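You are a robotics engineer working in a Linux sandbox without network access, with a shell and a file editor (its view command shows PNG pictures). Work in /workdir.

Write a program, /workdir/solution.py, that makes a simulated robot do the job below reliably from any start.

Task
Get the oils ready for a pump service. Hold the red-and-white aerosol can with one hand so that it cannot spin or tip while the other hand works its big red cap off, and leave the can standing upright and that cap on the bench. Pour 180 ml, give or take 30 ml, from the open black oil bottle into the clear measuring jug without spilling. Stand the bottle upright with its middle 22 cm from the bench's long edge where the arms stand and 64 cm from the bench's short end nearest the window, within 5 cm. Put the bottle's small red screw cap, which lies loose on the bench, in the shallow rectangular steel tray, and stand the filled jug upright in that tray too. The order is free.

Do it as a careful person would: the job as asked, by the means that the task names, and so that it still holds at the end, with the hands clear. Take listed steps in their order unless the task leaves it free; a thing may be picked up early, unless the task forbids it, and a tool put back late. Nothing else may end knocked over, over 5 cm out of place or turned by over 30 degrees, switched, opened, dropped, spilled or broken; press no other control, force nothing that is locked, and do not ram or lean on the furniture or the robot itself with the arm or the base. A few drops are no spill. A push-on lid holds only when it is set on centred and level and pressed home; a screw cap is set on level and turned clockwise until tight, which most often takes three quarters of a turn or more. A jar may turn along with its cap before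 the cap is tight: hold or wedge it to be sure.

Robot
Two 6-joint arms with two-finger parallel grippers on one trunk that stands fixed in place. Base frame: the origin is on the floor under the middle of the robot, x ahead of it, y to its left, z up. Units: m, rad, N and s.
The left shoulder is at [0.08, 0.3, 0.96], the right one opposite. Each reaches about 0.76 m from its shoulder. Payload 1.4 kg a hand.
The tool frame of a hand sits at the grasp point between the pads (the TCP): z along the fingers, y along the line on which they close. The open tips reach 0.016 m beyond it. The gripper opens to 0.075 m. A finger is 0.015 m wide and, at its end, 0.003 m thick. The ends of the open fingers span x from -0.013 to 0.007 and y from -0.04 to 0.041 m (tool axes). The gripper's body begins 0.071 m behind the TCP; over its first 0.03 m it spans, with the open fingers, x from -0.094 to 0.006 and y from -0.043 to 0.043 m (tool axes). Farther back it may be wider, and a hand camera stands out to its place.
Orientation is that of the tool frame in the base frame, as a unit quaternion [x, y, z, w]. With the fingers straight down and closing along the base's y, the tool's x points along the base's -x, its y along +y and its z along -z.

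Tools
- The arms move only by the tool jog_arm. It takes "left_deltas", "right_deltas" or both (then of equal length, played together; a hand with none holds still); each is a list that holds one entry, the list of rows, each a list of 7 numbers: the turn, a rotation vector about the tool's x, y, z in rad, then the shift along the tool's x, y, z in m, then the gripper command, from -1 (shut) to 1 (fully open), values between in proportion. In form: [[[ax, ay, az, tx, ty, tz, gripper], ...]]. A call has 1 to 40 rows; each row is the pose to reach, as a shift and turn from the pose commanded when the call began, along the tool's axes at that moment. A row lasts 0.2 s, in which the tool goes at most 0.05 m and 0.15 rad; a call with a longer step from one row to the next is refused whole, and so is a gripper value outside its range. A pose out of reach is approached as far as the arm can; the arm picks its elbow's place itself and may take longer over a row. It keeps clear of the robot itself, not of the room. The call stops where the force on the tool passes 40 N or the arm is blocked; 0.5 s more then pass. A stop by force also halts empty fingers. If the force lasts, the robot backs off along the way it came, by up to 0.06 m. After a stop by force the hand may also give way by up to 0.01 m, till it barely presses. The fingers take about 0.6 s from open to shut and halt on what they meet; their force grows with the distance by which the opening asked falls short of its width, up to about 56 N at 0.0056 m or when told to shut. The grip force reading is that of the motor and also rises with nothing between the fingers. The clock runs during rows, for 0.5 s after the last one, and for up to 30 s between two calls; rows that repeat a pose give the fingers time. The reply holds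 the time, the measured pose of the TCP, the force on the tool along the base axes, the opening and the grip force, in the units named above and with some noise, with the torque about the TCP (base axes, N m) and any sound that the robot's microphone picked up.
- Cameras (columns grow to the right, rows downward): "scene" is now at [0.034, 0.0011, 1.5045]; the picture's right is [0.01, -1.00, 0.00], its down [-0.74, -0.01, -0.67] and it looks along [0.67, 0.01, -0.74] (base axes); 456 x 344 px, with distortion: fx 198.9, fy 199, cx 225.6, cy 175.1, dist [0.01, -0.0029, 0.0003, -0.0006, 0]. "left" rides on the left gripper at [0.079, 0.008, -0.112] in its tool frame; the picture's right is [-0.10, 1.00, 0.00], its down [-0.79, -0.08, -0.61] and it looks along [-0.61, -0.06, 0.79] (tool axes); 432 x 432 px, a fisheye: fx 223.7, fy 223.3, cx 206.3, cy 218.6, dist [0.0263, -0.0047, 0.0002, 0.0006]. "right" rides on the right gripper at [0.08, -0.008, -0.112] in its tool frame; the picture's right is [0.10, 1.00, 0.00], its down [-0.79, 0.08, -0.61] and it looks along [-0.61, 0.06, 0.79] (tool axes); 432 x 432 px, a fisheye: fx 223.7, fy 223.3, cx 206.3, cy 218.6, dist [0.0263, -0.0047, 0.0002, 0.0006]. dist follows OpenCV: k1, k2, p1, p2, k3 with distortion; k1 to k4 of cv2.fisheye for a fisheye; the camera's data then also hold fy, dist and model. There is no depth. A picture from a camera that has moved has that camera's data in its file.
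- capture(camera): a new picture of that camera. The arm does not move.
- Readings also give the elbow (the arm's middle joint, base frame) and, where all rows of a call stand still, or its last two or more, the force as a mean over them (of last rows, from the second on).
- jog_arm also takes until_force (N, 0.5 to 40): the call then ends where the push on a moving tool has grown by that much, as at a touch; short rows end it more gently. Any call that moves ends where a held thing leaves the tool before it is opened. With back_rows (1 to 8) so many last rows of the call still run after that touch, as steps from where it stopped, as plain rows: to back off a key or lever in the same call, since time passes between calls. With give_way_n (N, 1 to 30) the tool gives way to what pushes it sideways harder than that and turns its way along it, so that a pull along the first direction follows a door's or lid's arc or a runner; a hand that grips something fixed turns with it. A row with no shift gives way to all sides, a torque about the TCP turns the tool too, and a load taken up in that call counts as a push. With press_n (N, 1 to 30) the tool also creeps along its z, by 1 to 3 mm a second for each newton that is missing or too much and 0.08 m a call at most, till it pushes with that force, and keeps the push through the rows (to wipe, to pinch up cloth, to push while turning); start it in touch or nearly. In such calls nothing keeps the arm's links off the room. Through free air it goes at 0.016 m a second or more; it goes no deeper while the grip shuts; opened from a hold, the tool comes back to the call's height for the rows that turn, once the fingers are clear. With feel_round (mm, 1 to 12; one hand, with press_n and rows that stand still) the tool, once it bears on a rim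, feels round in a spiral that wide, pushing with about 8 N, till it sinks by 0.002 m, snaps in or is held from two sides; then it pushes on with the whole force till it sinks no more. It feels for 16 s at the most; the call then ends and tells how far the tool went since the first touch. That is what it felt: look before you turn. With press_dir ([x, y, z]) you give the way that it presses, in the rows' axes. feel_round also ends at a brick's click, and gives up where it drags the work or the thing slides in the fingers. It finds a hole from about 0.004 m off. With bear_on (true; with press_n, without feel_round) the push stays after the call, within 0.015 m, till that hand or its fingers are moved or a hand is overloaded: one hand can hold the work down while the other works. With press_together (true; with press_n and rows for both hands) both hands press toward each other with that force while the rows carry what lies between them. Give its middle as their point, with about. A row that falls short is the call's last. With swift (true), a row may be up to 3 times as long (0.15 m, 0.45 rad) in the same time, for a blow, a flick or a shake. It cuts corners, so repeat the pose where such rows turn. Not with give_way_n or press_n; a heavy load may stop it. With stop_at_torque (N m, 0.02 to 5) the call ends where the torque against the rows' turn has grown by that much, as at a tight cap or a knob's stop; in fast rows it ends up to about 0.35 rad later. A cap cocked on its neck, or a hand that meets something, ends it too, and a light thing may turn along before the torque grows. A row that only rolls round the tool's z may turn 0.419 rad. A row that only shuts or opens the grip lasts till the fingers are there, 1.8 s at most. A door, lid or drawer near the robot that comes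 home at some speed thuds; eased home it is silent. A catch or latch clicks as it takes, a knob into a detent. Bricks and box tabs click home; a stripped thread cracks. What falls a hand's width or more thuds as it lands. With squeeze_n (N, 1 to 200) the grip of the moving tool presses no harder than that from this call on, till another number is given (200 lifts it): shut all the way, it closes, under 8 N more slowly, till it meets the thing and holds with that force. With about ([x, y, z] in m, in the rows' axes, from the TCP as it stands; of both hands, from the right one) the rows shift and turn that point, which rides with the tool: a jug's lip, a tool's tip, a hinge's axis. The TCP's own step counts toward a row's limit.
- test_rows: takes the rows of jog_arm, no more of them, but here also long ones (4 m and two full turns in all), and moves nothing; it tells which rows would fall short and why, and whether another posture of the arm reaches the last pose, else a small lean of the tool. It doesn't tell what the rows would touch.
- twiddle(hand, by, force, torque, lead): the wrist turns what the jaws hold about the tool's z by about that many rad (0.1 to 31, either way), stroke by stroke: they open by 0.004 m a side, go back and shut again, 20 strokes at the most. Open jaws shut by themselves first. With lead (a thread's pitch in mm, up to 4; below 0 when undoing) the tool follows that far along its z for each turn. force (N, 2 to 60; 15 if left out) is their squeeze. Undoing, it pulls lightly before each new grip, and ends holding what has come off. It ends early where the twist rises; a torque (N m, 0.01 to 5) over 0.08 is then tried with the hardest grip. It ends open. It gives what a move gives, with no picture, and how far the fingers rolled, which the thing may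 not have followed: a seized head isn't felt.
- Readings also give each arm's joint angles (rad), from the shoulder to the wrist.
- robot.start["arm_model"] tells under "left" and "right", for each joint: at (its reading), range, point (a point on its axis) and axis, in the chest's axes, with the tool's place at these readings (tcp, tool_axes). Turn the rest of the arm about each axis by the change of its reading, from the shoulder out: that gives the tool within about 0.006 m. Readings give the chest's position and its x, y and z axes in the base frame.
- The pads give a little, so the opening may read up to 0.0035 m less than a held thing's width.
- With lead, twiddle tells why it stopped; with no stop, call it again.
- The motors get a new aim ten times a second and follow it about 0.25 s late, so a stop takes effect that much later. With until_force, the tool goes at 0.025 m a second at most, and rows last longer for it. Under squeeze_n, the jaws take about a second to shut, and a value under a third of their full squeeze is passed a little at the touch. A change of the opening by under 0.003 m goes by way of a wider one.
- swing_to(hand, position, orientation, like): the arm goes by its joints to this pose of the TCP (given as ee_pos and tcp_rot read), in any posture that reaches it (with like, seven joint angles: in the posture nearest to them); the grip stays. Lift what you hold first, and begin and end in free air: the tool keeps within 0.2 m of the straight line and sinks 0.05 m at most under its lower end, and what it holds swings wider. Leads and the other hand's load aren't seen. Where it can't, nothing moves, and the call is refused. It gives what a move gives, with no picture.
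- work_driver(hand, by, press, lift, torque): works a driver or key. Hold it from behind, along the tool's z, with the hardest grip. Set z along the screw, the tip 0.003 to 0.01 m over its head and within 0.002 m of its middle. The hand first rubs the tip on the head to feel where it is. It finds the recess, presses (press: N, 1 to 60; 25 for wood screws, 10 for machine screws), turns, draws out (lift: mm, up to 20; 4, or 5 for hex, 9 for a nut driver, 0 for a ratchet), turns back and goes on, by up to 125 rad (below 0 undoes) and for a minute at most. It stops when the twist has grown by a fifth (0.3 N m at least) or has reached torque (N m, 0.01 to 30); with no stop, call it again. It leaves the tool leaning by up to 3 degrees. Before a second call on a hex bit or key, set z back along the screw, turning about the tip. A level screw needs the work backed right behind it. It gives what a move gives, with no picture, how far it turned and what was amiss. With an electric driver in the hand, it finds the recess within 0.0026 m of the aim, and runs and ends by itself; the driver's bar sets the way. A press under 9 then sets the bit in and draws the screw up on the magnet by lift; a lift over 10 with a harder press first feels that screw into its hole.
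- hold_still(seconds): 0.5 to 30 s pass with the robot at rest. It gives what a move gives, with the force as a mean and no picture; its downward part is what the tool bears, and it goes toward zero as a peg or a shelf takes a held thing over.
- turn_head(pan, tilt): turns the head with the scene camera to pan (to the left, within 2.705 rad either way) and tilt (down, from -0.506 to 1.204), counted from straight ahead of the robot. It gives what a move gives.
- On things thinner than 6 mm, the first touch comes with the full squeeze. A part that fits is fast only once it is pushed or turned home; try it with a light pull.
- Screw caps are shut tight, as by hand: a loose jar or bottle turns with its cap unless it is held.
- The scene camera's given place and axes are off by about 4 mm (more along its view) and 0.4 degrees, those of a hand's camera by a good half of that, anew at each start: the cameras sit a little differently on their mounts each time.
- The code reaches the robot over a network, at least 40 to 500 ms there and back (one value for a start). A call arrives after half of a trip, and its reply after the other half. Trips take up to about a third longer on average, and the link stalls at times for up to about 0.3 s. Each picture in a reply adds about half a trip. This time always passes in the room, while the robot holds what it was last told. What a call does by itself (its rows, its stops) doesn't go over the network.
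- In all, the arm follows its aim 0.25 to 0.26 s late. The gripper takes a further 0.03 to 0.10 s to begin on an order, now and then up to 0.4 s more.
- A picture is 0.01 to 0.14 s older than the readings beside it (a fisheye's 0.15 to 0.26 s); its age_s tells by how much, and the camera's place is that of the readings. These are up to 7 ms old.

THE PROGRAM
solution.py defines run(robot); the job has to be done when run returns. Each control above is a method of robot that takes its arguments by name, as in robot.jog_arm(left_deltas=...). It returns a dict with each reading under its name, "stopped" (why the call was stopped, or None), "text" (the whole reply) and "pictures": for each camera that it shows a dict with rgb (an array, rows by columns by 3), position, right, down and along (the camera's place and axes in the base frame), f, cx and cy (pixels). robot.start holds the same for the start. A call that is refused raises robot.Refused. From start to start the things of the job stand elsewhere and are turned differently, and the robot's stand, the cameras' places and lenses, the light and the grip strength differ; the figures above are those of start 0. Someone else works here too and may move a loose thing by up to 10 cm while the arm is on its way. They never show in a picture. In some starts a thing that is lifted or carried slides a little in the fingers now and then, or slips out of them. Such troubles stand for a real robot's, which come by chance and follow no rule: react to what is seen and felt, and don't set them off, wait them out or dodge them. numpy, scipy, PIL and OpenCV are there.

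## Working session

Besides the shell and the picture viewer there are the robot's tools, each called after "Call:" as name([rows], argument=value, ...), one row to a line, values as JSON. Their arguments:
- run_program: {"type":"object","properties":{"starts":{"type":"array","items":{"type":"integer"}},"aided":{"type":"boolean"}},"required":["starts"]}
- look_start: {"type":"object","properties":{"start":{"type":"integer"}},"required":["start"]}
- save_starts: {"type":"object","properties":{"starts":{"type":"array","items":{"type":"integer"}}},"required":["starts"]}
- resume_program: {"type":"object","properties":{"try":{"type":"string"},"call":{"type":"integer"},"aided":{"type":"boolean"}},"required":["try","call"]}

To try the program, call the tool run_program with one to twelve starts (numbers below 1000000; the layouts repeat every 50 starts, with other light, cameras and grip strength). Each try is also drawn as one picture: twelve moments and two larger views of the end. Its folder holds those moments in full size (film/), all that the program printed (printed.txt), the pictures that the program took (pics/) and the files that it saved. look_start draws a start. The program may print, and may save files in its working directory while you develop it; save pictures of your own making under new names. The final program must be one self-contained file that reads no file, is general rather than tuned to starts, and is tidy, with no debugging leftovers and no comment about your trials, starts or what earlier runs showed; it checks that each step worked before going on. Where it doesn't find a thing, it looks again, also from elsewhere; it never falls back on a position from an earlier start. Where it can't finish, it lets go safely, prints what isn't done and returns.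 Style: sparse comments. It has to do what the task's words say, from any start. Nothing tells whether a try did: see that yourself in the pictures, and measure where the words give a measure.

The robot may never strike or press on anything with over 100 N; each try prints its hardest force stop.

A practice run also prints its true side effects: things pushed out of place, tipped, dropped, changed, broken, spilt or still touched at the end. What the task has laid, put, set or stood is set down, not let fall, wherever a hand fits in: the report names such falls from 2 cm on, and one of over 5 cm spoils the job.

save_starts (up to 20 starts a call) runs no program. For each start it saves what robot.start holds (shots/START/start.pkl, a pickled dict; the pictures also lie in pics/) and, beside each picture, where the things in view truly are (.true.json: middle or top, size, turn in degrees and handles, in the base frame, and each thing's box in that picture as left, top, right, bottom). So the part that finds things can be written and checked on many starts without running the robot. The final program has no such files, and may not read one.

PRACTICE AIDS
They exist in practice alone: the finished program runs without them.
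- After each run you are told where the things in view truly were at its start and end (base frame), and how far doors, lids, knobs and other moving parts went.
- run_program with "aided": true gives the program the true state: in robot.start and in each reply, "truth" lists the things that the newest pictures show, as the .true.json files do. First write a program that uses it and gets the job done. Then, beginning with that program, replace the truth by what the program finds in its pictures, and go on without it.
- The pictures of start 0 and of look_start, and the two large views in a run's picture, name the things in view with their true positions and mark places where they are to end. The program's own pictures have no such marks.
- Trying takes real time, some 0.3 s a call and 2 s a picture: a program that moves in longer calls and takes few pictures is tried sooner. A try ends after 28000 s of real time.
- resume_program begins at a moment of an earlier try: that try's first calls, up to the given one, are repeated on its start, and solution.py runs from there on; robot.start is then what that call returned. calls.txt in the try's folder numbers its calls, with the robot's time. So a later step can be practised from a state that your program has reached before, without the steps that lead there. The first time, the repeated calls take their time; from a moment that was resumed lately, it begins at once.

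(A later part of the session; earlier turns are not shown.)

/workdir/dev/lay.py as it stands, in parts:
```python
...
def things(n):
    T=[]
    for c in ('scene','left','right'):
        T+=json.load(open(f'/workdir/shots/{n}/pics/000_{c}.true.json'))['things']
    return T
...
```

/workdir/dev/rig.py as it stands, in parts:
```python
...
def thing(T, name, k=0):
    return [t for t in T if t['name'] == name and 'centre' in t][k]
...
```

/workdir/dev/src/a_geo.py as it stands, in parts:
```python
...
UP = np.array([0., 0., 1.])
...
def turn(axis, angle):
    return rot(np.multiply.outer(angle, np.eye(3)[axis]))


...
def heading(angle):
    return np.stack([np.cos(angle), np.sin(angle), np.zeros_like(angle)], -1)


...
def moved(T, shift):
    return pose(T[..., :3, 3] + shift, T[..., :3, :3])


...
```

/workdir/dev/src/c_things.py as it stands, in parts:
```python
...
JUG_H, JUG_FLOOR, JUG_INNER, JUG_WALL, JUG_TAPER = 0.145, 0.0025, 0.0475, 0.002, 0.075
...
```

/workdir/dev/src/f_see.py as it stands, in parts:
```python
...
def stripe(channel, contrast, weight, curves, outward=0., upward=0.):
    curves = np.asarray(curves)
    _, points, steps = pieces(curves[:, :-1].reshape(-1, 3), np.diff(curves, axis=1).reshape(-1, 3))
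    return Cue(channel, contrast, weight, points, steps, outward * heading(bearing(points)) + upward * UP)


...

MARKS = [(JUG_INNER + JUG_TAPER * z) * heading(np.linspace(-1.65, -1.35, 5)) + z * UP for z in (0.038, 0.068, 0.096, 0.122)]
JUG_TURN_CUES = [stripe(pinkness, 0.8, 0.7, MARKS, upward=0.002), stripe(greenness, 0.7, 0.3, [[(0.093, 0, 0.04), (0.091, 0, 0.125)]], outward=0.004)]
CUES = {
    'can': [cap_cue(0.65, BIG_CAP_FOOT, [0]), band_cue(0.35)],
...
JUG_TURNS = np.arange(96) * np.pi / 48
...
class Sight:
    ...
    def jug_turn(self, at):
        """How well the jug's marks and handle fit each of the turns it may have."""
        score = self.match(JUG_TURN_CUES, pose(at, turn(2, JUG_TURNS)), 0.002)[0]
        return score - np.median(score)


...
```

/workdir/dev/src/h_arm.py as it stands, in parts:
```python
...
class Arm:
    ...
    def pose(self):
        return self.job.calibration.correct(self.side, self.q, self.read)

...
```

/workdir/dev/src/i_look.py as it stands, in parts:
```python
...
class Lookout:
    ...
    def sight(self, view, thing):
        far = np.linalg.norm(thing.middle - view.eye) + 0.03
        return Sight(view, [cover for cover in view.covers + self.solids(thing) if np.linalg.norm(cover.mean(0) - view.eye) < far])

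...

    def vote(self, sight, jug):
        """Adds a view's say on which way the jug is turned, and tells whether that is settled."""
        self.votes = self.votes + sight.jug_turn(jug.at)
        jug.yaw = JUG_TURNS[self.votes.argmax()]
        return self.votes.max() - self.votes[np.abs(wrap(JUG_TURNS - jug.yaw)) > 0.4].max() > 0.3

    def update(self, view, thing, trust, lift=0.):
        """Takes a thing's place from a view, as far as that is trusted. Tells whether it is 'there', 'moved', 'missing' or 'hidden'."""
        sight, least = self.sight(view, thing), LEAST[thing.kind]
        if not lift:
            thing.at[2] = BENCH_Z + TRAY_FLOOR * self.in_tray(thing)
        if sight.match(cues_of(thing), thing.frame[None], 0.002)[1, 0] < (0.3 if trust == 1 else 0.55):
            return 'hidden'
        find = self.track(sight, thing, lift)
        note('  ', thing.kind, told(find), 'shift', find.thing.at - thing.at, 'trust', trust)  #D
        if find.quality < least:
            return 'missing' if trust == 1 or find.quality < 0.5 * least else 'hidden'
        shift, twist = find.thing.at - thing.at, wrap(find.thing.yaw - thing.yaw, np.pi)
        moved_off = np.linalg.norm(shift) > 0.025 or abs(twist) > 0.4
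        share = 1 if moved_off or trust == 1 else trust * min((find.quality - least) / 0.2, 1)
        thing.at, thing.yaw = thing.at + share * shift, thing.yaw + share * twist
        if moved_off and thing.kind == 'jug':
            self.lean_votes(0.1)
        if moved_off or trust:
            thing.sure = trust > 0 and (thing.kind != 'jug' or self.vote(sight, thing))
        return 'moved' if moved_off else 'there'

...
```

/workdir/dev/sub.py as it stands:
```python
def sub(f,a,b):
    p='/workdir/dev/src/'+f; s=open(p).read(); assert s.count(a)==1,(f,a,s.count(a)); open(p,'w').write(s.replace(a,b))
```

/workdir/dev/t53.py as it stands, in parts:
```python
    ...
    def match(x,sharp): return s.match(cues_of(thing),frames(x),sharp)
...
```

View /workdir/v/a.png

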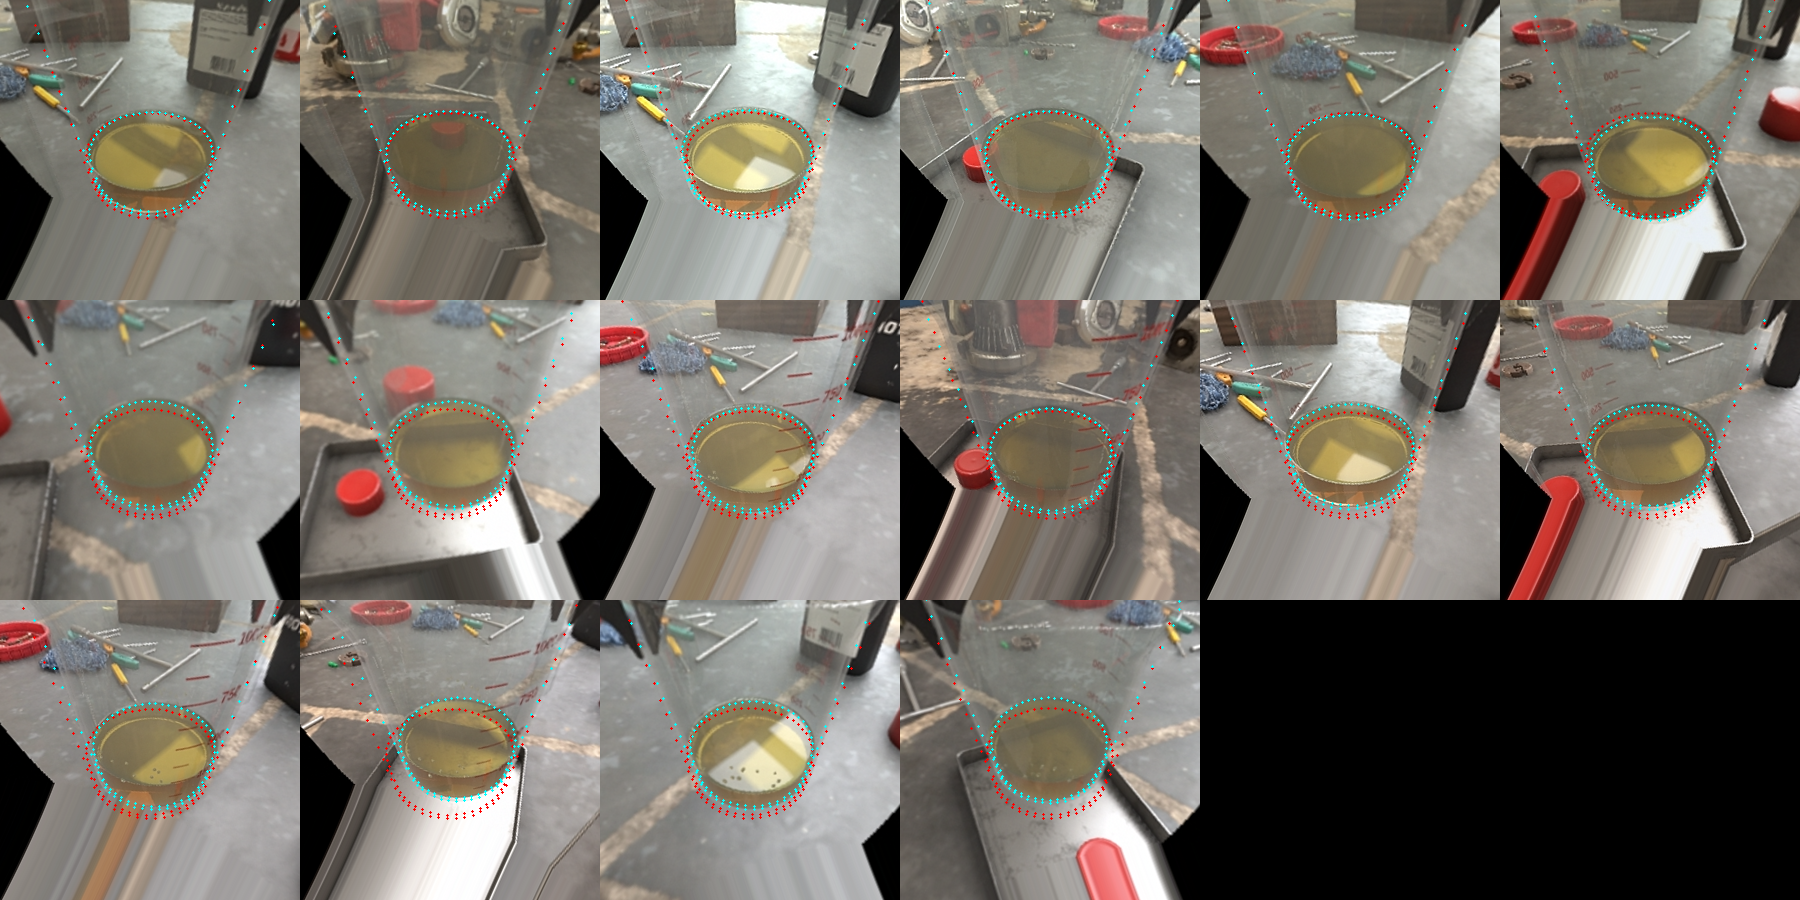

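```bash
cd /workdir; export OMP_NUM_THREADS=1 OPENBLAS_NUM_THREADS=1; python - <<'E'
import sys; sys.path.insert(0,'dev')
from sub import sub
sub('f_see.py','''        score = self.match(JUG_TURN_CUES, pose(at, turn(2, JUG_TURNS)), 0.002)[0]
''','''        frames = pose(at, turn(2, JUG_TURNS))
        marks = [self.match([JUG_MARKS], moved(frames, lift * UP), 0.002)[0] for lift in np.linspace(-0.006, 0.006, 9)]
        score = np.max(marks, 0) + self.match([JUG_HANDLE], frames, 0.002)[0]
''')
sub('f_see.py','''MARKS = [(JUG_INNER + JUG_TAPER * z) * heading(np.linspace(-1.65, -1.35, 5)) + z * UP for z in (0.038, 0.068, 0.096, 0.122)]
JUG_TURN_CUES = [stripe(pinkness, 0.8, 0.7, MARKS, upward=0.002), stripe(greenness, 0.7, 0.3, [[(0.093, 0, 0.04), (0.091, 0, 0.125)]], outward=0.004)]
''','''JUG_MARKS = stripe(pinkness, 0.8, 0.7, [(JUG_INNER + JUG_TAPER * z) * heading(np.linspace(-1.65, -1.35, 5)) + z * UP
                                        for z in (0.038, 0.068, 0.096, 0.122)], upward=0.002)
JUG_HANDLE = stripe(greenness, 0.7, 0.3, [[(0.093, 0, 0.04), (0.091, 0, 0.125)]], outward=0.004)
''')
sub('i_look.py','''    def vote(self, sight, jug):
        """Adds a view's say on which way the jug is turned, and tells whether that is settled."""
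        self.votes = self.votes + sight.jug_turn(jug.at)
        jug.yaw = JUG_TURNS[self.votes.argmax()]
''','''    def vote(self, sight, at):
        """Adds a view's say on which way the jug is turned, and tells whether that is settled."""
        jug, self.votes = self.things['jug'], self.votes + sight.jug_turn(at)
        jug.yaw = JUG_TURNS[self.votes.argmax()]
''')
sub('i_look.py',"self.vote(sight, thing))","self.vote(sight, find.thing.at))")
E
python dev/t53.py "can,open can" | sed 's/foot moved.*true-before/tb/' | cut -c1-170
```

```text
014_start0 16 can pick.close x [1.2 0.4 1. ] [ 0.3 -0.6] 0.26/0.54 [25.8 25.7 -1.  24.8 -4.5] tb [ 2.4 -2.   3. ] after [ 1.  -2.5  2. ] 1.0
014_start0 21 open can place.review x [ 2.1  2.2 -0.4] [-0.1 -0.6] 0.48/0.89 [47.5 47.5 47.6 10.1 10.2] tb [ 2.1 -2.3  2.8] after [-0.2 -4.4  3.2] 1.0
014_start1 16 can pick.close x [ -2.   -0.7 -13.8] [-0.3  1.1] 0.19/0.49 [16.  16.5 16.4 16.1 -4.5] tb [  0.7  -0.  -15.7] after [ 3.2  0.7 -1.9] 4.0
014_start1 21 open can place.review x [  0.3   1.9 -15.3] [1.5 1.7] 0.37/0.75 [32.7 32.9 32.9 11.3 30.2] tb [  0.6   1.6 -14.6] after [ 1.2 -0.8  0.6] 3.0
015_start1 26 can pick.close x [0.6 1.1 0.6] [ 0.9 -1.7] 0.26/0.54 [24.4 24.  -1.4 22.  20.3] tb [ 6.4  2.7 -0.2] after [ 5.2  1.4 -0.9] 0.0
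015_start1 31 open can hover.review x [2.7 4.3 1.3] [ 0.1 -1.4] 0.49/0.89 [47.1 47.2 46.9  9.2  9.2] tb [6.  3.6 1.9] after [ 2.7 -0.8  0.6] 0.0
015_start36 27 can pick.close x [ 0.3 -1.   0.2] [ 1.2 -0.8] 0.27/0.56 [26.3 26.2 -1.  23.2 21.2] tb [ 5.5 -3.  -0.9] after [ 4.9 -2.4 -1.2] 0.0
015_start36 34 can pick.review x [ 0. -0.  0.] [-0. -0.] 0.00/0.79 [-0.  -0.  -0.  -0.5 -0.5] tb [  137.8  -239.4 -1018.7] after [  137.8  -239.3 -1018.7] 90.0
015_start36 37 can pick.review x [ -0.5   0.2 -67. ] [-0.6  0.1] 0.05/0.51 [-0.  -0.  -0.   0.1  0. ] tb [  139.2  -231.4 -1019.8] after [ 180.8 -232.8 -967.3] 90.0
015_start36 40 can pick.review x [ 0. -0.  0.] [-0. -0.] 0.00/0.82 [-0.  -0.  -0.  -0.6 -0.6] tb [  139.3  -233.9 -1022.6] after [  139.3  -233.9 -1022.7] 90.0
015_start36 43 can pick.review x [ 0. -0.  0.] [-0. -0.] 0.00/0.82 [-0.  -0.  -0.  -0.6 -0.4] tb [  140.8  -235.7 -1022.1] after [  140.8  -235.7 -1022.1] 90.0
015_start52 27 can pick.close x [1.4 1.6 1. ] [ 0.3 -0.5] 0.26/0.58 [25.7 25.5 -0.8 23.4 -4.5] tb [-4.7  5.2 -0.8] after [-6.2  3.5 -1.9] 1.0
015_start52 32 open can hover.review x [ 1.8  3.1 -0. ] [0.  0.1] 0.50/0.89 [49.2 49.2 47.9 12.1 12.1] tb [-5.2  6.9 -1.3] after [-7.   3.7 -1.2] 1.0
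016_start36 44 can pick.close x [ 1.6 -2.2 -1. ] [ 0.6 -0.8] 0.25/0.60 [24.2 24.5 -1.2 22.8 -4.5] tb [ 6.1 -3.  -0.3] after [ 4.2 -0.9  0.8] 1.0
016_start36 49 open can hover.review x [ 2.8 -2.6  7.7] [-0.5 -1.6] 0.32/0.89 [26.9 16.  29.2 23.9  5.4] tb [14.8 -8.2  4.9] after [11.4 -5.4 -2.7] 1.0
016_start55 27 can pick.close x [ -0.6  -2.3 -25.4] [0.1 0.4] 0.11/0.48 [6.2 6.2 4.9 6.2 4.6] tb [ -7.7   1.2 -29.6] after [-7.   3.5 -4.2] 3.0
016_start55 29 can hover.review x [ 0.2 -4.9 -7.2] [0.1 0.2] 0.10/0.32 [8.3 8.3 8.2 6.8 0.3] tb [ 0.3 -8.  -3.7] after [ 0.3 -3.2  3.5] 3.0
016_start55 37 can pick.close x [-1.1  0.1  0.7] [-0.2 -0.9] 0.19/0.60 [18.1 18.2  0.  17.1 -5. ] tb [-5.3 -4.2  1.9] after [-4.5 -4.2  1.2] 0.0
016_start55 42 open can hover.review x [10.3  0.9  1.1] [-0.3 -0.1] 0.42/0.89 [37.5 33.9 37.7  6.8 -1.3] tb [ 4.4 -3.2  1.7] after [-5.9 -4.   0.7] 1.0
```

View /workdir/v/a.png

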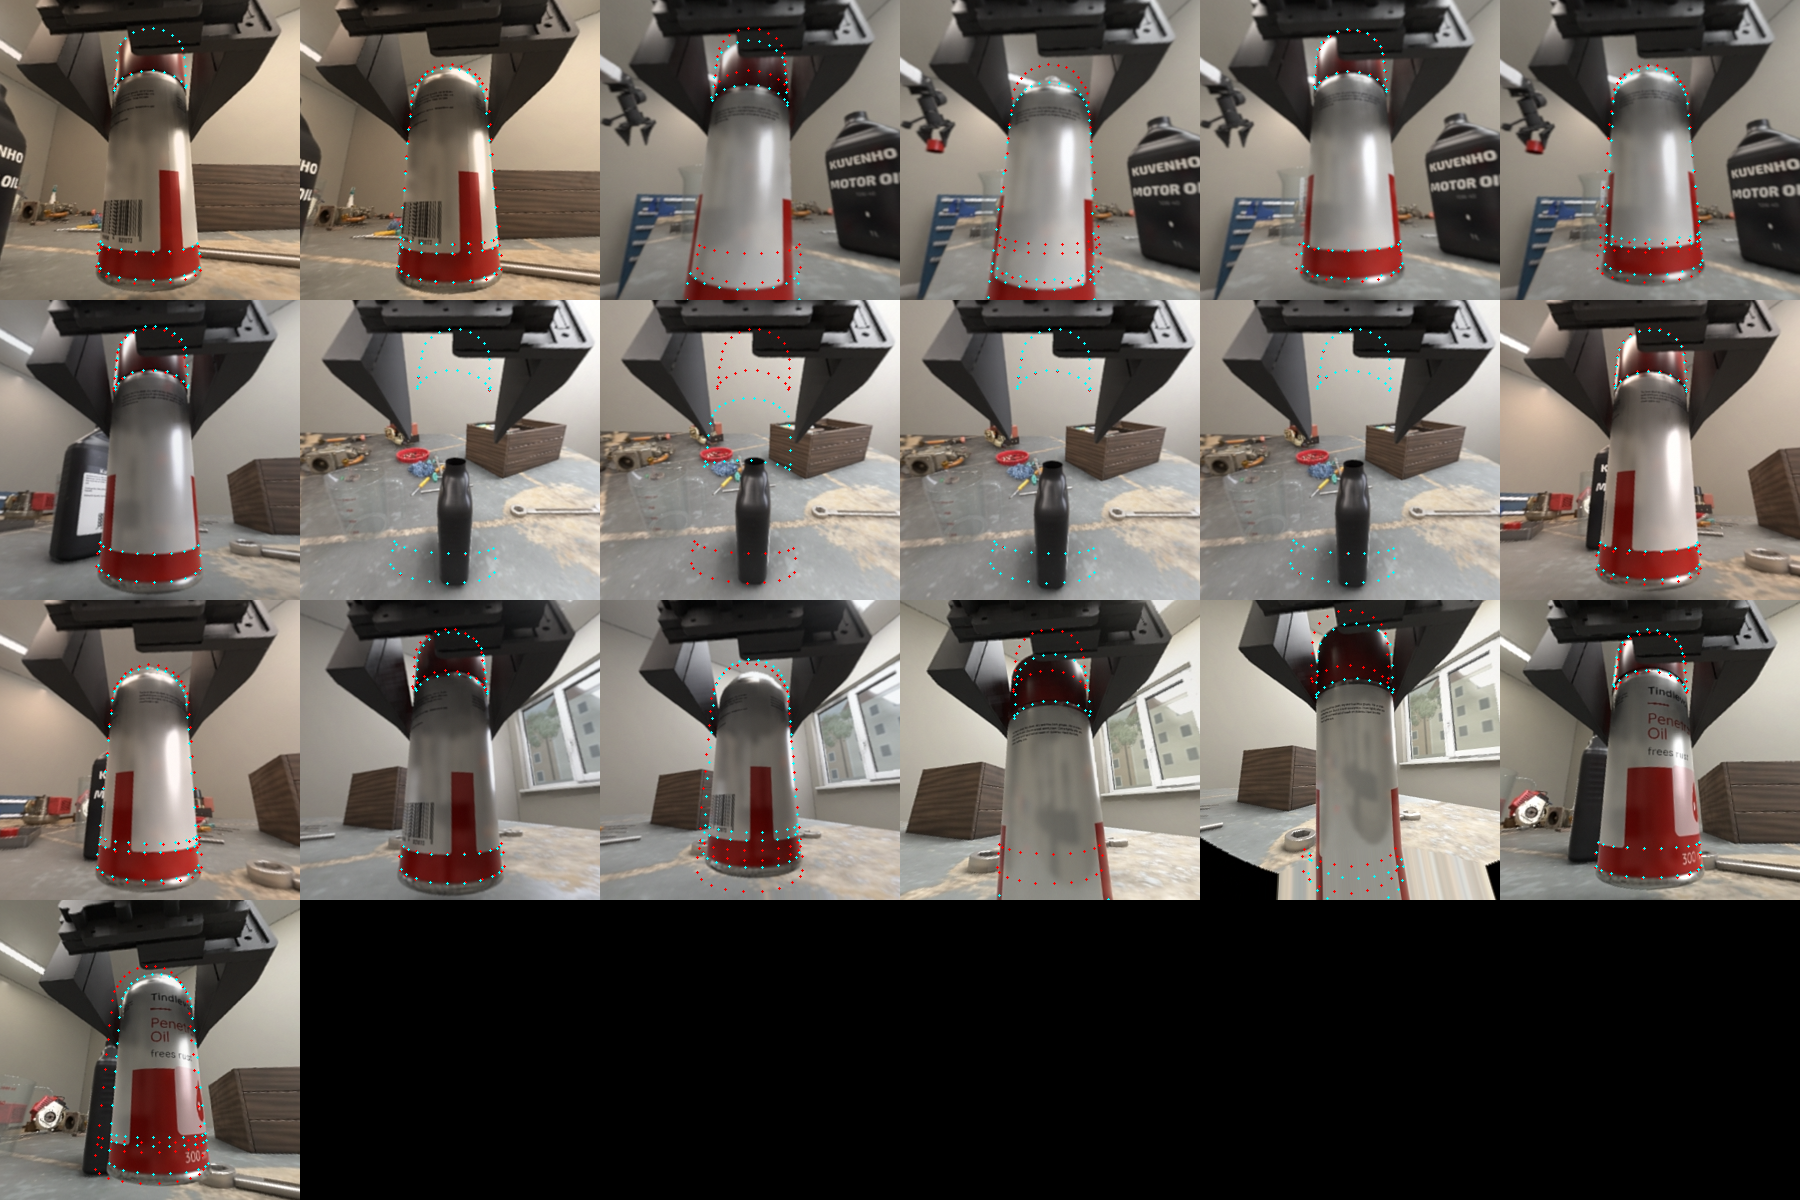

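```bash
cd /workdir; export OMP_NUM_THREADS=1 OPENBLAS_NUM_THREADS=1; python dev/t53.py "bottle,small cap,big cap" | sed 's/foot moved.*true-before/tb/' | cut -c1-170 | grep -v 014_start1 | tail -50
```

```text
014_start0 20 big cap uncap.pull_cap x [3.6 2.3 1.2] [-0.  -0.1] 0.32/0.63 [31.2 31.2 31.  30.9 -4.1] tb [ 1.6  7.  -0.1] after [ 2.5  2.6 -0. ] 18.0
014_start0 25 big cap place.review x [1.6 0.9 1.5] [-0.7 -0. ] 0.37/0.63 [36.2 36.  36.  34.5 -4.5] tb [0.7 7.5 4.2] after [1.9 6.2 2.7] 1.0
014_start0 33 bottle pick.close x [-0.5  1.2  3.7] [0.7 0.1] 0.24/0.44 [19.4 19.1 19.1 13.2 13. ] tb [-0.2 -1.5  5.6] after [ 0.6 -2.2  1.9] 1.0
014_start0 66 bottle place.review x [-0.2  1.6  4.2] [0.2 0.3] 0.23/0.41 [19.4 19.4 18.7 10.9 11.6] tb [-1.   0.8  4.1] after [-0.9 -0.7  0.1] 1.0
014_start0 75 small cap pick.close x [-0.1 -0.2  0.7] [-0.2  0.1] 0.28/0.56 [28.1 28.2 28.2 -4.5 -4.5] tb [ 4.5 -2.8  1.6] after [ 4.6 -2.6  0.9] 1.0
014_start0 76 small cap place.review x [-0.3 -1.2  1.1] [ 0.1 -0.3] 0.31/0.56 [31.3 31.3 30.5 -4.5 -4.5] tb [  9.5 -10.5   3.9] after [ 9.2 -9.4  2.7] 1.0
015_start1 16 small cap pick.close x [0.5 0.4 0.5] [ 0.1 -0.1] 0.29/0.56 [28.7 28.7 28.7 -4.5 -4.5] tb [ 6.9  4.1 -0.4] after [ 6.5  3.6 -0.9] 0.0
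015_start1 17 small cap hover.review x [-2.2  0.7  0.1] [-0.  -0.6] 0.34/0.58 [32.8 33.2 32.3 -4.5 -4.5] tb [14.6 -4.   1.5] after [16.3 -2.5  1.3] 1.0
015_start1 30 big cap uncap.pull_cap x [3.8 1.2 0.1] [0.4 0.9] 0.35/0.63 [33.4 33.3 32.4 31.5 -3.7] tb [ 7.6 12.6 -1.2] after [ 4.7 10.1 -0.9] 8.0
015_start1 35 big cap hover.review x [2.3 0.9 1.1] [-0.1 -0.5] 0.27/0.61 [26.4 26.3 25.5 26.  24.9] tb [4.6 6.5 4. ] after [6.1 4.5 2.9] 1.0
015_start1 37 big cap hover.review x [2.2 0.7 1.4] [-0.2 -0. ] 0.37/0.61 [36.4 36.3 36.6 35.6 -4.5] tb [8.1 6.4 4. ] after [9.4 4.4 2.5] 1.0
015_start1 45 bottle pick.close x [ 0.9 -0.6  0.5] [0.1 0.1] 0.21/0.60 [20.5 20.5 20.2 19.8  2.9] tb [ 6.1  4.4 -2.6] after [ 5.9  3.7 -3.1] 1.0
015_start1 46 bottle hover.review x [ 1.  -0.3  0.4] [-0.2 -0.3] 0.19/0.60 [18.8 17.7 18.7  0.2 17.8] tb [10.1  4.5 -0.9] after [ 8.6  3.9 -1.4] 0.0
015_start1 54 bottle pick.close x [-0.5  3.5 -0.5] [0.4 0.1] 0.24/0.48 [23.6 23.6 18.  19.8 19.6] tb [ 6.1 -0.8  0.4] after [ 9.4 -2.1  0.9] 2.0
015_start1 131 bottle hover.review x [ 0.7 -7.7  1.8] [-0.1  0.8] 0.22/0.44 [18.  17.6 17.3 13.  13.2] tb [15.   2.3  1. ] after [ 8.   5.5 -0.7] 3.0
015_start1 133 bottle hover.review x [ 0.9 -8.4  2.4] [0.1 1. ] 0.23/0.44 [19.  18.9 18.  15.4 15.5] tb [15.1  1.3  1.7] after [ 7.4  4.7 -0.5] 4.0
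015_start36 17 small cap pick.close x [-0.2  2.7 -1.6] [-1.3 -1.9] 0.28/0.63 [21.9 20.4 25.4 -4.5 -4.5] tb [ 7.1 -4.1 -2.3] after [ 7.  -6.6 -0.9] 1.0
015_start36 18 small cap hover.review x [ 1.5 -4.  -3. ] [ 1.1 -0.8] 0.32/0.66 [26.  30.  29.7 -4.5 -4.5] tb [13.  -9.3 -1.3] after [ 9.7 -6.8  1.7] 1.0
015_start36 55 bottle pick.close x [ 1.7 -0.8  0.9] [0.  0.9] 0.23/0.69 [22.8 22.8 14.4  4.5  4.4] tb [ 4.1 -2.5  1.6] after [ 4.  -1.8  0.7] 1.0
015_start36 56 bottle hover.review x [-1.7 -0.7 -1.6] [ 1.7 -0.3] 0.25/0.71 [23.8 23.8 22.6  1.8  0.2] tb [ 4.8 -4.4  0.3] after [ 7.3 -5.3  1.8] 1.0
015_start36 71 bottle pick.close x [-1.3 -0.8  6.3] [ 0.7 -0. ] 0.24/0.42 [23.4 23.2 21.1 20.4 19.4] tb [ 6.9 -6.5  0.8] after [ 7.4 -5.1 -5.5] 2.0
015_start36 131 bottle hover.review x [-2.5 -3.5 -4. ] [-0.1  0.6] 0.23/0.46 [20.1 21.3 18.  17.8 18.3] tb [ 6.6 -6.8 -3.9] after [ 7.6 -2.6  0.1] 1.0
015_start36 144 bottle hover.review x [-1.7 -3.4  1.9] [-0.3  0.8] 0.22/0.42 [20.8 20.7 20.7 18.1 17.6] tb [ 6.4 -7.2 -4.3] after [ 6.7 -3.4 -6. ] 1.0
015_start36 146 bottle hover.review x [-2.2 -4.  -2.8] [0.1 0.6] 0.24/0.45 [21.1 22.3 21.1 19.4 19.5] tb [ 7.4 -7.1 -3.1] after [ 8.  -2.6 -0.3] 2.0
015_start52 17 small cap pick.close x [0.4 1.2 0.6] [-0.8 -1.5] 0.35/0.57 [33.1 33.  34.  -4.5 -4.5] tb [-5.4 -1.5 -5.8] after [-6.  -2.6 -6.5] 1.0
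015_start52 18 small cap hover.review x [ 0.7  0.8 -0.8] [-0.  -0.2] 0.33/0.58 [32.5 32.5 32.4 -4.5 -4.5] tb [-5.2 -1.  -3. ] after [-4.2 -1.5 -2.2] 0.0
015_start52 31 big cap uncap.pull_cap x [  1.6  -0.5 -14.2] [ 0.6 -0.6] 0.36/0.74 [34.2 34.1 34.  32.7 33.2] tb [ -7.   -0.5 -15.5] after [-8.6  0.7 -1.3] 9.0
015_start52 36 big cap hover.review x [  1.7  -0.4 -12.9] [ 1.6 -0.9] 0.43/0.74 [40.3 40.3 40.3  8.4 38.6] tb [ -7.8   2.7 -15.3] after [-8.9  1.3 -2.2] 1.0
015_start52 38 big cap hover.review x [  1.8  -0.7 -13. ] [ 1.  -0.8] 0.42/0.74 [39.4 39.5 39.4 39.3 36.1] tb [ -8.3   3.6 -15.7] after [-9.8  2.3 -2.5] 1.0
015_start52 46 bottle pick.close x [-6.  -2.3 -3.6] [1.9 0.9] 0.20/0.50 [15.3 15.4 15.5  7.7 10.8] tb [-5.9  3.7 -0.9] after [-11.8   1.4   2.6] 3.0
015_start52 77 bottle hover.review x [-6.7  4.2 -7. ] [ 1.  -0.4] 0.26/0.47 [21.1 21.1 20.9 11.8 10.3] tb [ -2.4  -9.  -13.9] after [-4.6 -1.4 -6.7] 4.0
015_start52 79 bottle hover.review x [-4.6  6.2 -6.5] [-0.6 -0.4] 0.20/0.47 [16.1 16.5 16.3 10.9 12. ] tb [ -3.4  -8.4 -14.3] after [-2.2 -0.4 -7.7] 5.0
016_start36 34 small cap pick.close x [-0.2  0.9 -0.5] [-1.5 -0.4] 0.28/0.73 [27.1 27.1 27.2 -4.5 -4.5] tb [ 9.9 -1.5 -2.6] after [10.  -2.2 -2.2] 1.0
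016_start36 35 small cap hover.review x [ 2.6 -4.4 -2. ] [1.1 0.3] 0.35/0.73 [32.9 32.9 33.  -4.5 -4.5] tb [15.9 -7.4 -2. ] after [11.9 -4.5  0.1] 1.0
016_start36 48 big cap uncap.pull_cap x [ 2.8 -2.  -0.6] [-1.1 -0.1] 0.35/0.66 [34.3 33.7 33.5 33.1 -2.7] tb [ 6.2  6.7 -1. ] after [6.4 3.3 0.1] 10.0
016_start36 53 big cap hover.review x [ 2.5 -2.8  0.6] [ 0.7 -0.7] 0.37/0.63 [36.  35.8 34.1 29.8 -0.8] tb [6.9 7.9 2.5] after [6.8 4.2 1.9] 2.0
016_start36 55 big cap hover.review x [ 1.7 -1.8  1. ] [ 0.8 -0.3] 0.37/0.63 [36.7 35.8 35.9 35.4 -4.5] tb [7.7 7.5 3.7] after [7.7 5.1 2.7] 2.0
016_start36 63 bottle pick.close x [-3.2  1.2  5. ] [-0.3  0.8] 0.17/0.40 [14.9 14.6 15.5 11.5 11.3] tb [-2.6 -3.4  5.6] after [ 0.5 -4.8  0.7] 2.0
016_start36 98 bottle hover.review x [-0.9 -2.4  0.4] [-0.1  0.6] 0.21/0.41 [20.6 20.6 20.6 14.7 17. ] tb [ 2.9 -2.4 -1.8] after [ 4.9 -0.8 -2.2] 2.0
016_start36 100 bottle hover.review x [-1.1 -2.3 -5.4] [-0.2  0.8] 0.21/0.40 [19.9 19.8 20.3 16.6 16.5] tb [ 3.8 -4.8 -0.6] after [ 5.8 -3.3  4.8] 1.0
016_start55 17 small cap pick.close x [11.   4.  -2.1] [-0.7  1.6] 0.33/0.57 [26.7 26.6 26.3 -4.5 -4.5] tb [ 0.7 -5.7  3. ] after [-10.1  -9.6   5.1] 0.0
016_start55 18 small cap hover.review x [ 7.3  4.3 -1.2] [-1.   2.7] 0.35/0.57 [27.5 27.1 26.8 -4.5 -4.5] tb [-1.6 -6.   0.9] after [-9.6 -7.1  2.3] 1.0
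016_start55 41 big cap uncap.pull_cap x [ 1.2  2.3 -1.3] [0.3 0.5] 0.35/0.63 [34.3 34.  33.6 33.  34.5] tb [ 1.8  5.5 -1.2] after [3.4 3.6 0.3] 9.0
016_start55 46 big cap hover.review x [-1.6  1.5 -0.6] [-0.2  0.1] 0.38/0.63 [37.2 37.5  8.1 36.9 -0.3] tb [-0.2  6.4 -0.6] after [ 1.3  8.  -0.1] 1.0
016_start55 48 big cap hover.review x [-1.2  0.6 -0.4] [0.2 0.2] 0.38/0.65 [37.5 36.6 36.7 36.6 -4.5] tb [-0.7  6.8  0. ] after [-0.   8.   0.4] 1.0
016_start55 56 bottle pick.close x [ 0.9 -0.9  1.1] [0.2 0.3] 0.21/0.60 [20.4 11.4 20.3 19.3 15.6] tb [-2.2  0.2 -2.1] after [-3.   0.3 -3.3] 1.0
016_start55 57 bottle hover.review x [-0.1  0.1  1. ] [-0.2 -0. ] 0.25/0.60 [25.  25.  24.9 24.8 18.7] tb [-1.9 -1.  -1.9] after [-2.  -0.7 -3. ] 1.0
016_start55 65 bottle pick.close x [0.7 0.2 4.3] [0.6 0.3] 0.22/0.40 [21.3 21.8 20.4 16.3 17.2] tb [-2.9 -1.7  0.1] after [-3.6 -2.1 -4.1] 2.0
016_start55 100 bottle hover.review x [  4.7 -10.6  -3.7] [ 0.2 -0.2] 0.21/0.43 [13.3 15.   9.9  6.1  2.5] tb [  1.8 -10.2  -4.6] after [-2.8  0.5 -1. ] 1.0
016_start55 102 bottle hover.review x [  3.9 -10.8  -3.8] [ 0.2 -0.2] 0.21/0.43 [15.8 15.9 15.9  6.1  6.1] tb [  0.9 -12.1  -5.5] after [-2.8 -1.2 -1.8] 0.0
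```

View /workdir/v/a.png

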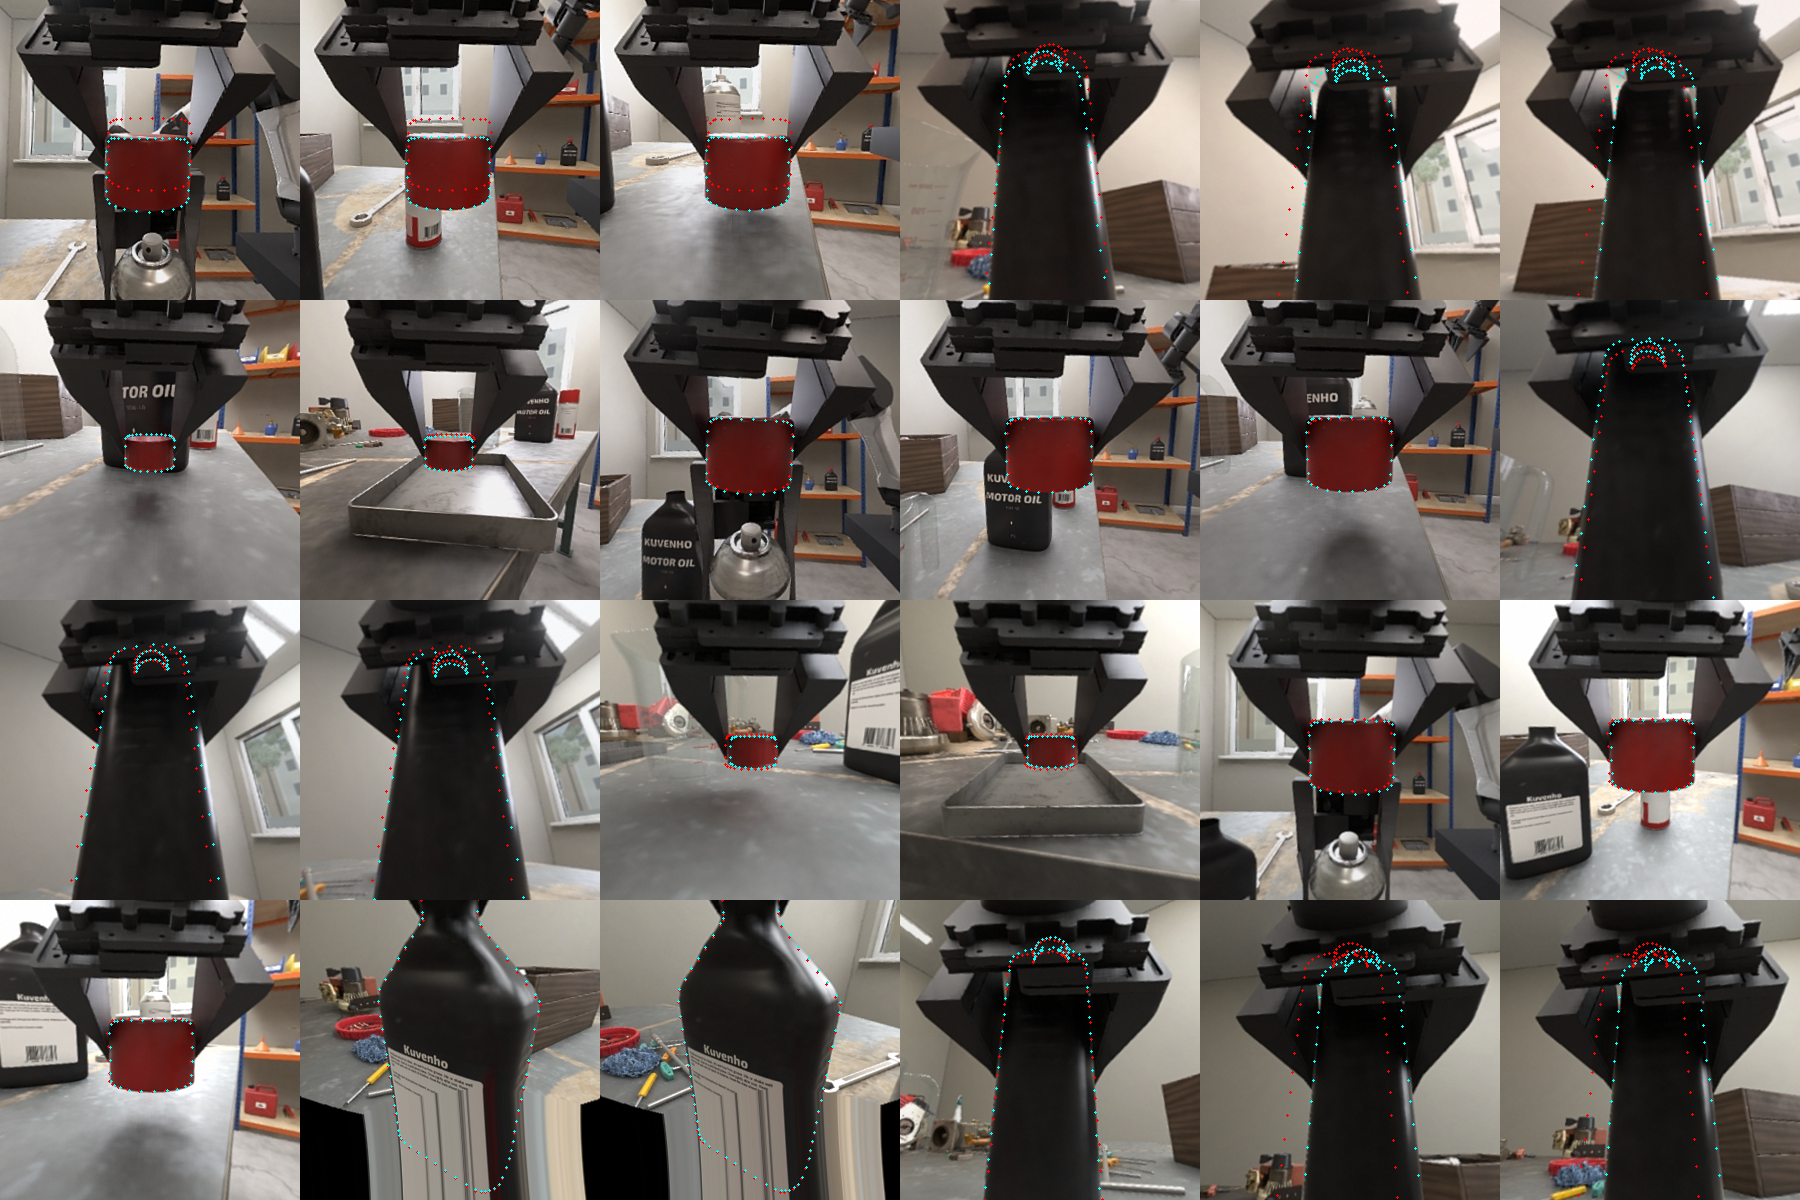

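```bash
cd /workdir; for r in 013_start0 013_start2 014_start0 015_start1 015_start36 015_start52 016_start36 016_start55; do echo $r; awk '/^place /{k=$2} /place.wait/{match($0,/ e \[[^]]*\]/); e=substr($0,RSTART+4,RLENGTH-5); split(e,a," "); printf "%s:%.0f ",k,a[3]}' runs/$r/log.txt; echo; done; cat dev/fake.py | head -120
```

```text
013_start0
bottle:2 small:-1 jug:-3 
013_start2
bottle:-4 bottle:7 small:-0 jug:-2 
014_start0
open:1 big:1 bottle:3 small:1 jug:-3 
015_start1
small:-1 open:0 big:-1 bottle:-2 bottle:-2 jug:-2 
015_start36
small:-4 bottle:-2 bottle:-4 jug:-2 
015_start52
small:-6 open:-2 big:-18 bottle:-15 jug:-1 
016_start36
small:-4 open:2 big:-1 bottle:-2 jug:-17 
016_start55
small:-1 can:-8 open:-1 big:-2 bottle:-3 bottle:-8 jug:-8 
import sys,os,pickle,time; sys.path.insert(0,'/workdir/dev')
from lay import things
D='/tmp/fake'+(sys.argv[2] if len(sys.argv)>2 else ''); os.makedirs(D,exist_ok=True); os.chdir(D)
exec(open('/workdir/solution.py').read())
class Fake:
    def __init__(s,n):
        s.start=pickle.load(open(f'/workdir/shots/{n}/start.pkl','rb')); s.now=dict(s.start); s.T=things(n); s.first=True
        s.cmd={k:pose(s.now[k+'_ee_pos'],Rotation.from_quat(s.now[k+'_tcp_rot']).as_matrix()) for k in SIDES}
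    def jog_arm(s,**kw):
        for k in SIDES:
            if k+'_deltas' in kw:
                rows=np.array(kw[k+'_deltas'][0]); T=s.cmd[k]=s.cmd[k]@pose(rows[-1,3:6],rot(rows[-1,:3])); q=ik(k,T); m=-1 if k=='left' else 1
                s.now=dict(s.now,clock=s.now['clock']+.2*len(rows)+.5,stopped=None)
                s.now[k+'_ee_pos']=T[:3,3]; s.now[k+'_tcp_rot']=Rotation.from_matrix(T[:3,:3]).as_quat(); s.now[k+'_joint angles']=[m*q[0],q[1],0,q[2],q[3],m*q[4]+np.pi/2,m*q[5]]
                s.now[k+'_grip_width']=max((rows[-1,6]+1)/2*.075,W[k])
        return s.now
    class Refused(Exception): pass
    def turn_head(s,**k): return s.now
    def hold_still(s,**k): return s.now
    def capture(s,camera):
        r=dict(pictures=s.start['pictures'],truth=s.T if s.first else []); s.first=False; return r
W={'left':0,'right':0}
for k in WEIGHT: WEIGHT[k]=0
ML_WEIGHT=0
def about(s):
    s.scene=s.snap(); s.edge,s.end=TRUTH['edge'],TRUTH['end']; s.goal=np.array([s.edge+.22,s.end+.64,BENCH_Z])
    s.things={k:Thing(k,np.r_[t[:2],BENCH_Z],t[3]*(k in('bottle','jug','tray')),0,True) for k,t in TRUTH.items() if k in('can','bottle','jug','tray','small cap')}
Job.look_about=about
MOVE=[]
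def review(s,arm,focus=None,head=True):
    if MOVE and focus is s.things['jug'] and s.holder('bottle'):
        rng=np.random.default_rng(MOVE.pop()); jug=focus
        for _ in range(200):
            t=replace(jug,at=jug.at+rng.uniform(.06,.1)*heading(np.array(rng.uniform(0,6.3))))
            if Space(s.standing(jug)).gap(apply(t.frame,skin('jug'))[None],0)[0]>.008 and t.at[0]>s.edge+.07 and not s.in_tray(t): jug.at=t.at; return False
    if focus: focus.sure=True
    return True
Job.review=review; Job.confirm=lambda *a:True
Calibration.count=lambda s,side:4
Job.bench_map=lambda s:(np.zeros(PLANE.shape[:2],'f4'),0)
Job.track=lambda s,sight,t,lift=0:Find(t,.5,1)
def spot(s,a,c,play):
    if c[0]: W[c[0].side]=.065
    return True
Job.reseat=spot; Job.update=lambda *a:'there'
c0=Job.close
DIPS=[]
def close(s,a,n,g,k): DIPS.extend([-np.arcsin(g.poses[k,2,2])]*(n.kind=='jug')); W[a.side]=g.width; c0(s,a,n,g,k)
Job.close=close
l0=Job.let_go
def let_go(s,a): W[a.side]=0; l0(s,a)
Job.let_go=let_go
def oil_band(v,at,most): return 0,min(most-.009+.003,.0245)
_print=print
for n in eval(sys.argv[1]):
    open('log.txt','w'); TRUTH.clear(); LOG.clear(); DIPS.clear(); t=time.time(); r=Fake(n%50); MOVE[:]=[n]*(n>=50); W.update(left=0,right=0); out=[]
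    print=lambda *a:out.append(a[0])
    plain_run(r)
    L=[l.split() for l in open('log.txt')]
    num=lambda l:[1000*float(x) for x in l[1:4] if x.replace('.','').replace('-','').isdigit()][0]
    if len(sys.argv)>3 and not out[:-1] and not any(l[0]=='TROUBLE' and 'yet' not in l for l in L): _print(n,'ok%s'%('+y'*any('yet' in l for l in L)+'+r'*(sum(l[:3]==['closed','small','cap'] for l in L)-1)+'+j'*(sum(l[:2]==['closed','jug'] for l in L)-1)+''.join('(%.2f)'%d for d in DIPS if d<.7)),end='; ',flush=True); continue
    _print('\n',n,'%.0fs'%(time.time()-t),'%.0f'%r.now['clock'],' '.join('!'+'_'.join(l[1:7]) if l[0]=='TROUBLE' else f"{l[0][0]}{l[1][:3]}:{num(l):.0f}" for l in L if l[0] in('grip','place','meet','TROUBLE') or l[:2]==['pour','plan']),*out[:-1],flush=True)
```

```bash
cd /workdir; for r in 014_start0 015_start1 015_start36 015_start52 016_start36 016_start55; do echo $r; grep -v '   ~' runs/$r/log.txt | awk '/^place (small|jug)/{p=1} /stow.place/{p=0} p' | grep -E "^place|^view|tray" | cut -c1-120; done
```

```text
014_start0
place small cap 0.01445 [546.3 361.6 782.0]
view 76 left place.review (small cap [9.5 -10.5 3.9] tilt 1)
view 77 scene place.review (small cap [9.5 -10.5 3.9] tilt 1)
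   tray 0.48/0.62<-10 5 0 1d> shift [-1.2 3.4 0.0] trust 0
place jug 0.0173 [490.7 298.5 782.0]
view 87 left place.review (jug [5.0 0.5 -1.4] tilt 1)
view 88 scene place.review (jug [5.0 0.5 -1.4] tilt 1)
015_start1
place small cap 0.01349 [487.4 393.6 782.0]
view 17 left hover.review (small cap [14.6 -4.0 1.5] tilt 1)
view 18 scene hover.review (small cap [14.6 -4.0 1.5] tilt 1)
   tray 0.54/0.69<-9 -3 0 0d> shift [2.6 1.8 0.0] trust 0
place jug 0.01664 [455.3 316.1 782.0]
view 143 left hover.review (jug [18.3 -0.7 1.5] tilt 4)
view 144 scene hover.review (jug [18.3 -0.7 1.5] tilt 4)
   tray 0.65/0.63<-12 -3 0 1d> shift [2.6 0.2 0.0] trust 0
015_start36
place small cap 0.006796 [489.9 399.3 782.0]
view 18 left hover.review (small cap [13.0 -9.3 -1.3] tilt 1)
   tray 0.80/0.85<-12 9 0 -0d> shift [-3.8 7.4 0.0] trust 0
view 19 scene hover.review (small cap [13.0 -9.3 -2.3] tilt 1)
place jug 0.01568 [531.7 328.3 782.0]
view 167 left hover.review (jug [19.1 -6.1 -1.6] tilt 0)
view 168 scene hover.review (jug [19.1 -6.1 -1.6] tilt 0)
   tray 0.46/0.60<-15 10 0 0d> shift [-2.5 9.3 0.0] trust 0
015_start52
place small cap 0.01473 [444.3 292.1 782.0]
view 18 left hover.review (small cap [-5.2 -1.0 -3.0] tilt 0)
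view 19 scene hover.review (small cap [-5.2 -1.0 -3.0] tilt 0)
   tray 0.55/0.57<4 1 0 -1d> shift [-0.1 -0.1 0.0] trust 0
place jug 0.01677 [421.9 217.0 782.0]
view 89 left hover.review (jug [-8.0 -2.3 2.5] tilt 2)
view 90 scene hover.review (jug [-8.0 -2.3 2.5] tilt 2)
016_start36
place small cap 0.009396 [488.1 400.3 782.0]
view 35 left hover.review (small cap [15.9 -7.4 -2.0] tilt 1)
   tray 0.76/0.83<-13 6 0 0d> shift [-3.4 3.1 0.0] trust 0
view 36 scene hover.review (small cap [15.9 -7.4 -2.0] tilt 1)
place jug 0.01654 [533.8 327.6 782.0]
view 110 left hover.review (jug [15.7 -20.3 -3.8] tilt 5)
view 111 scene hover.review (jug [15.7 -20.3 -3.8] tilt 5)
016_start55
place small cap 0.007898 [388.4 284.5 782.0]
view 18 left hover.review (small cap [-1.6 -6.0 0.9] tilt 1)
   tray 0.69/0.81<1 1 0 -0d> shift [1.9 1.4 0.0] trust 0
view 19 scene hover.review (small cap [-1.6 -6.0 0.9] tilt 1)
place jug 0.01702 [468.3 304.6 782.0]
view 112 left hover.review (jug [13.7 -5.3 -2.5] tilt 5)
view 113 scene hover.review (jug [13.7 -5.3 -2.5] tilt 5)
```

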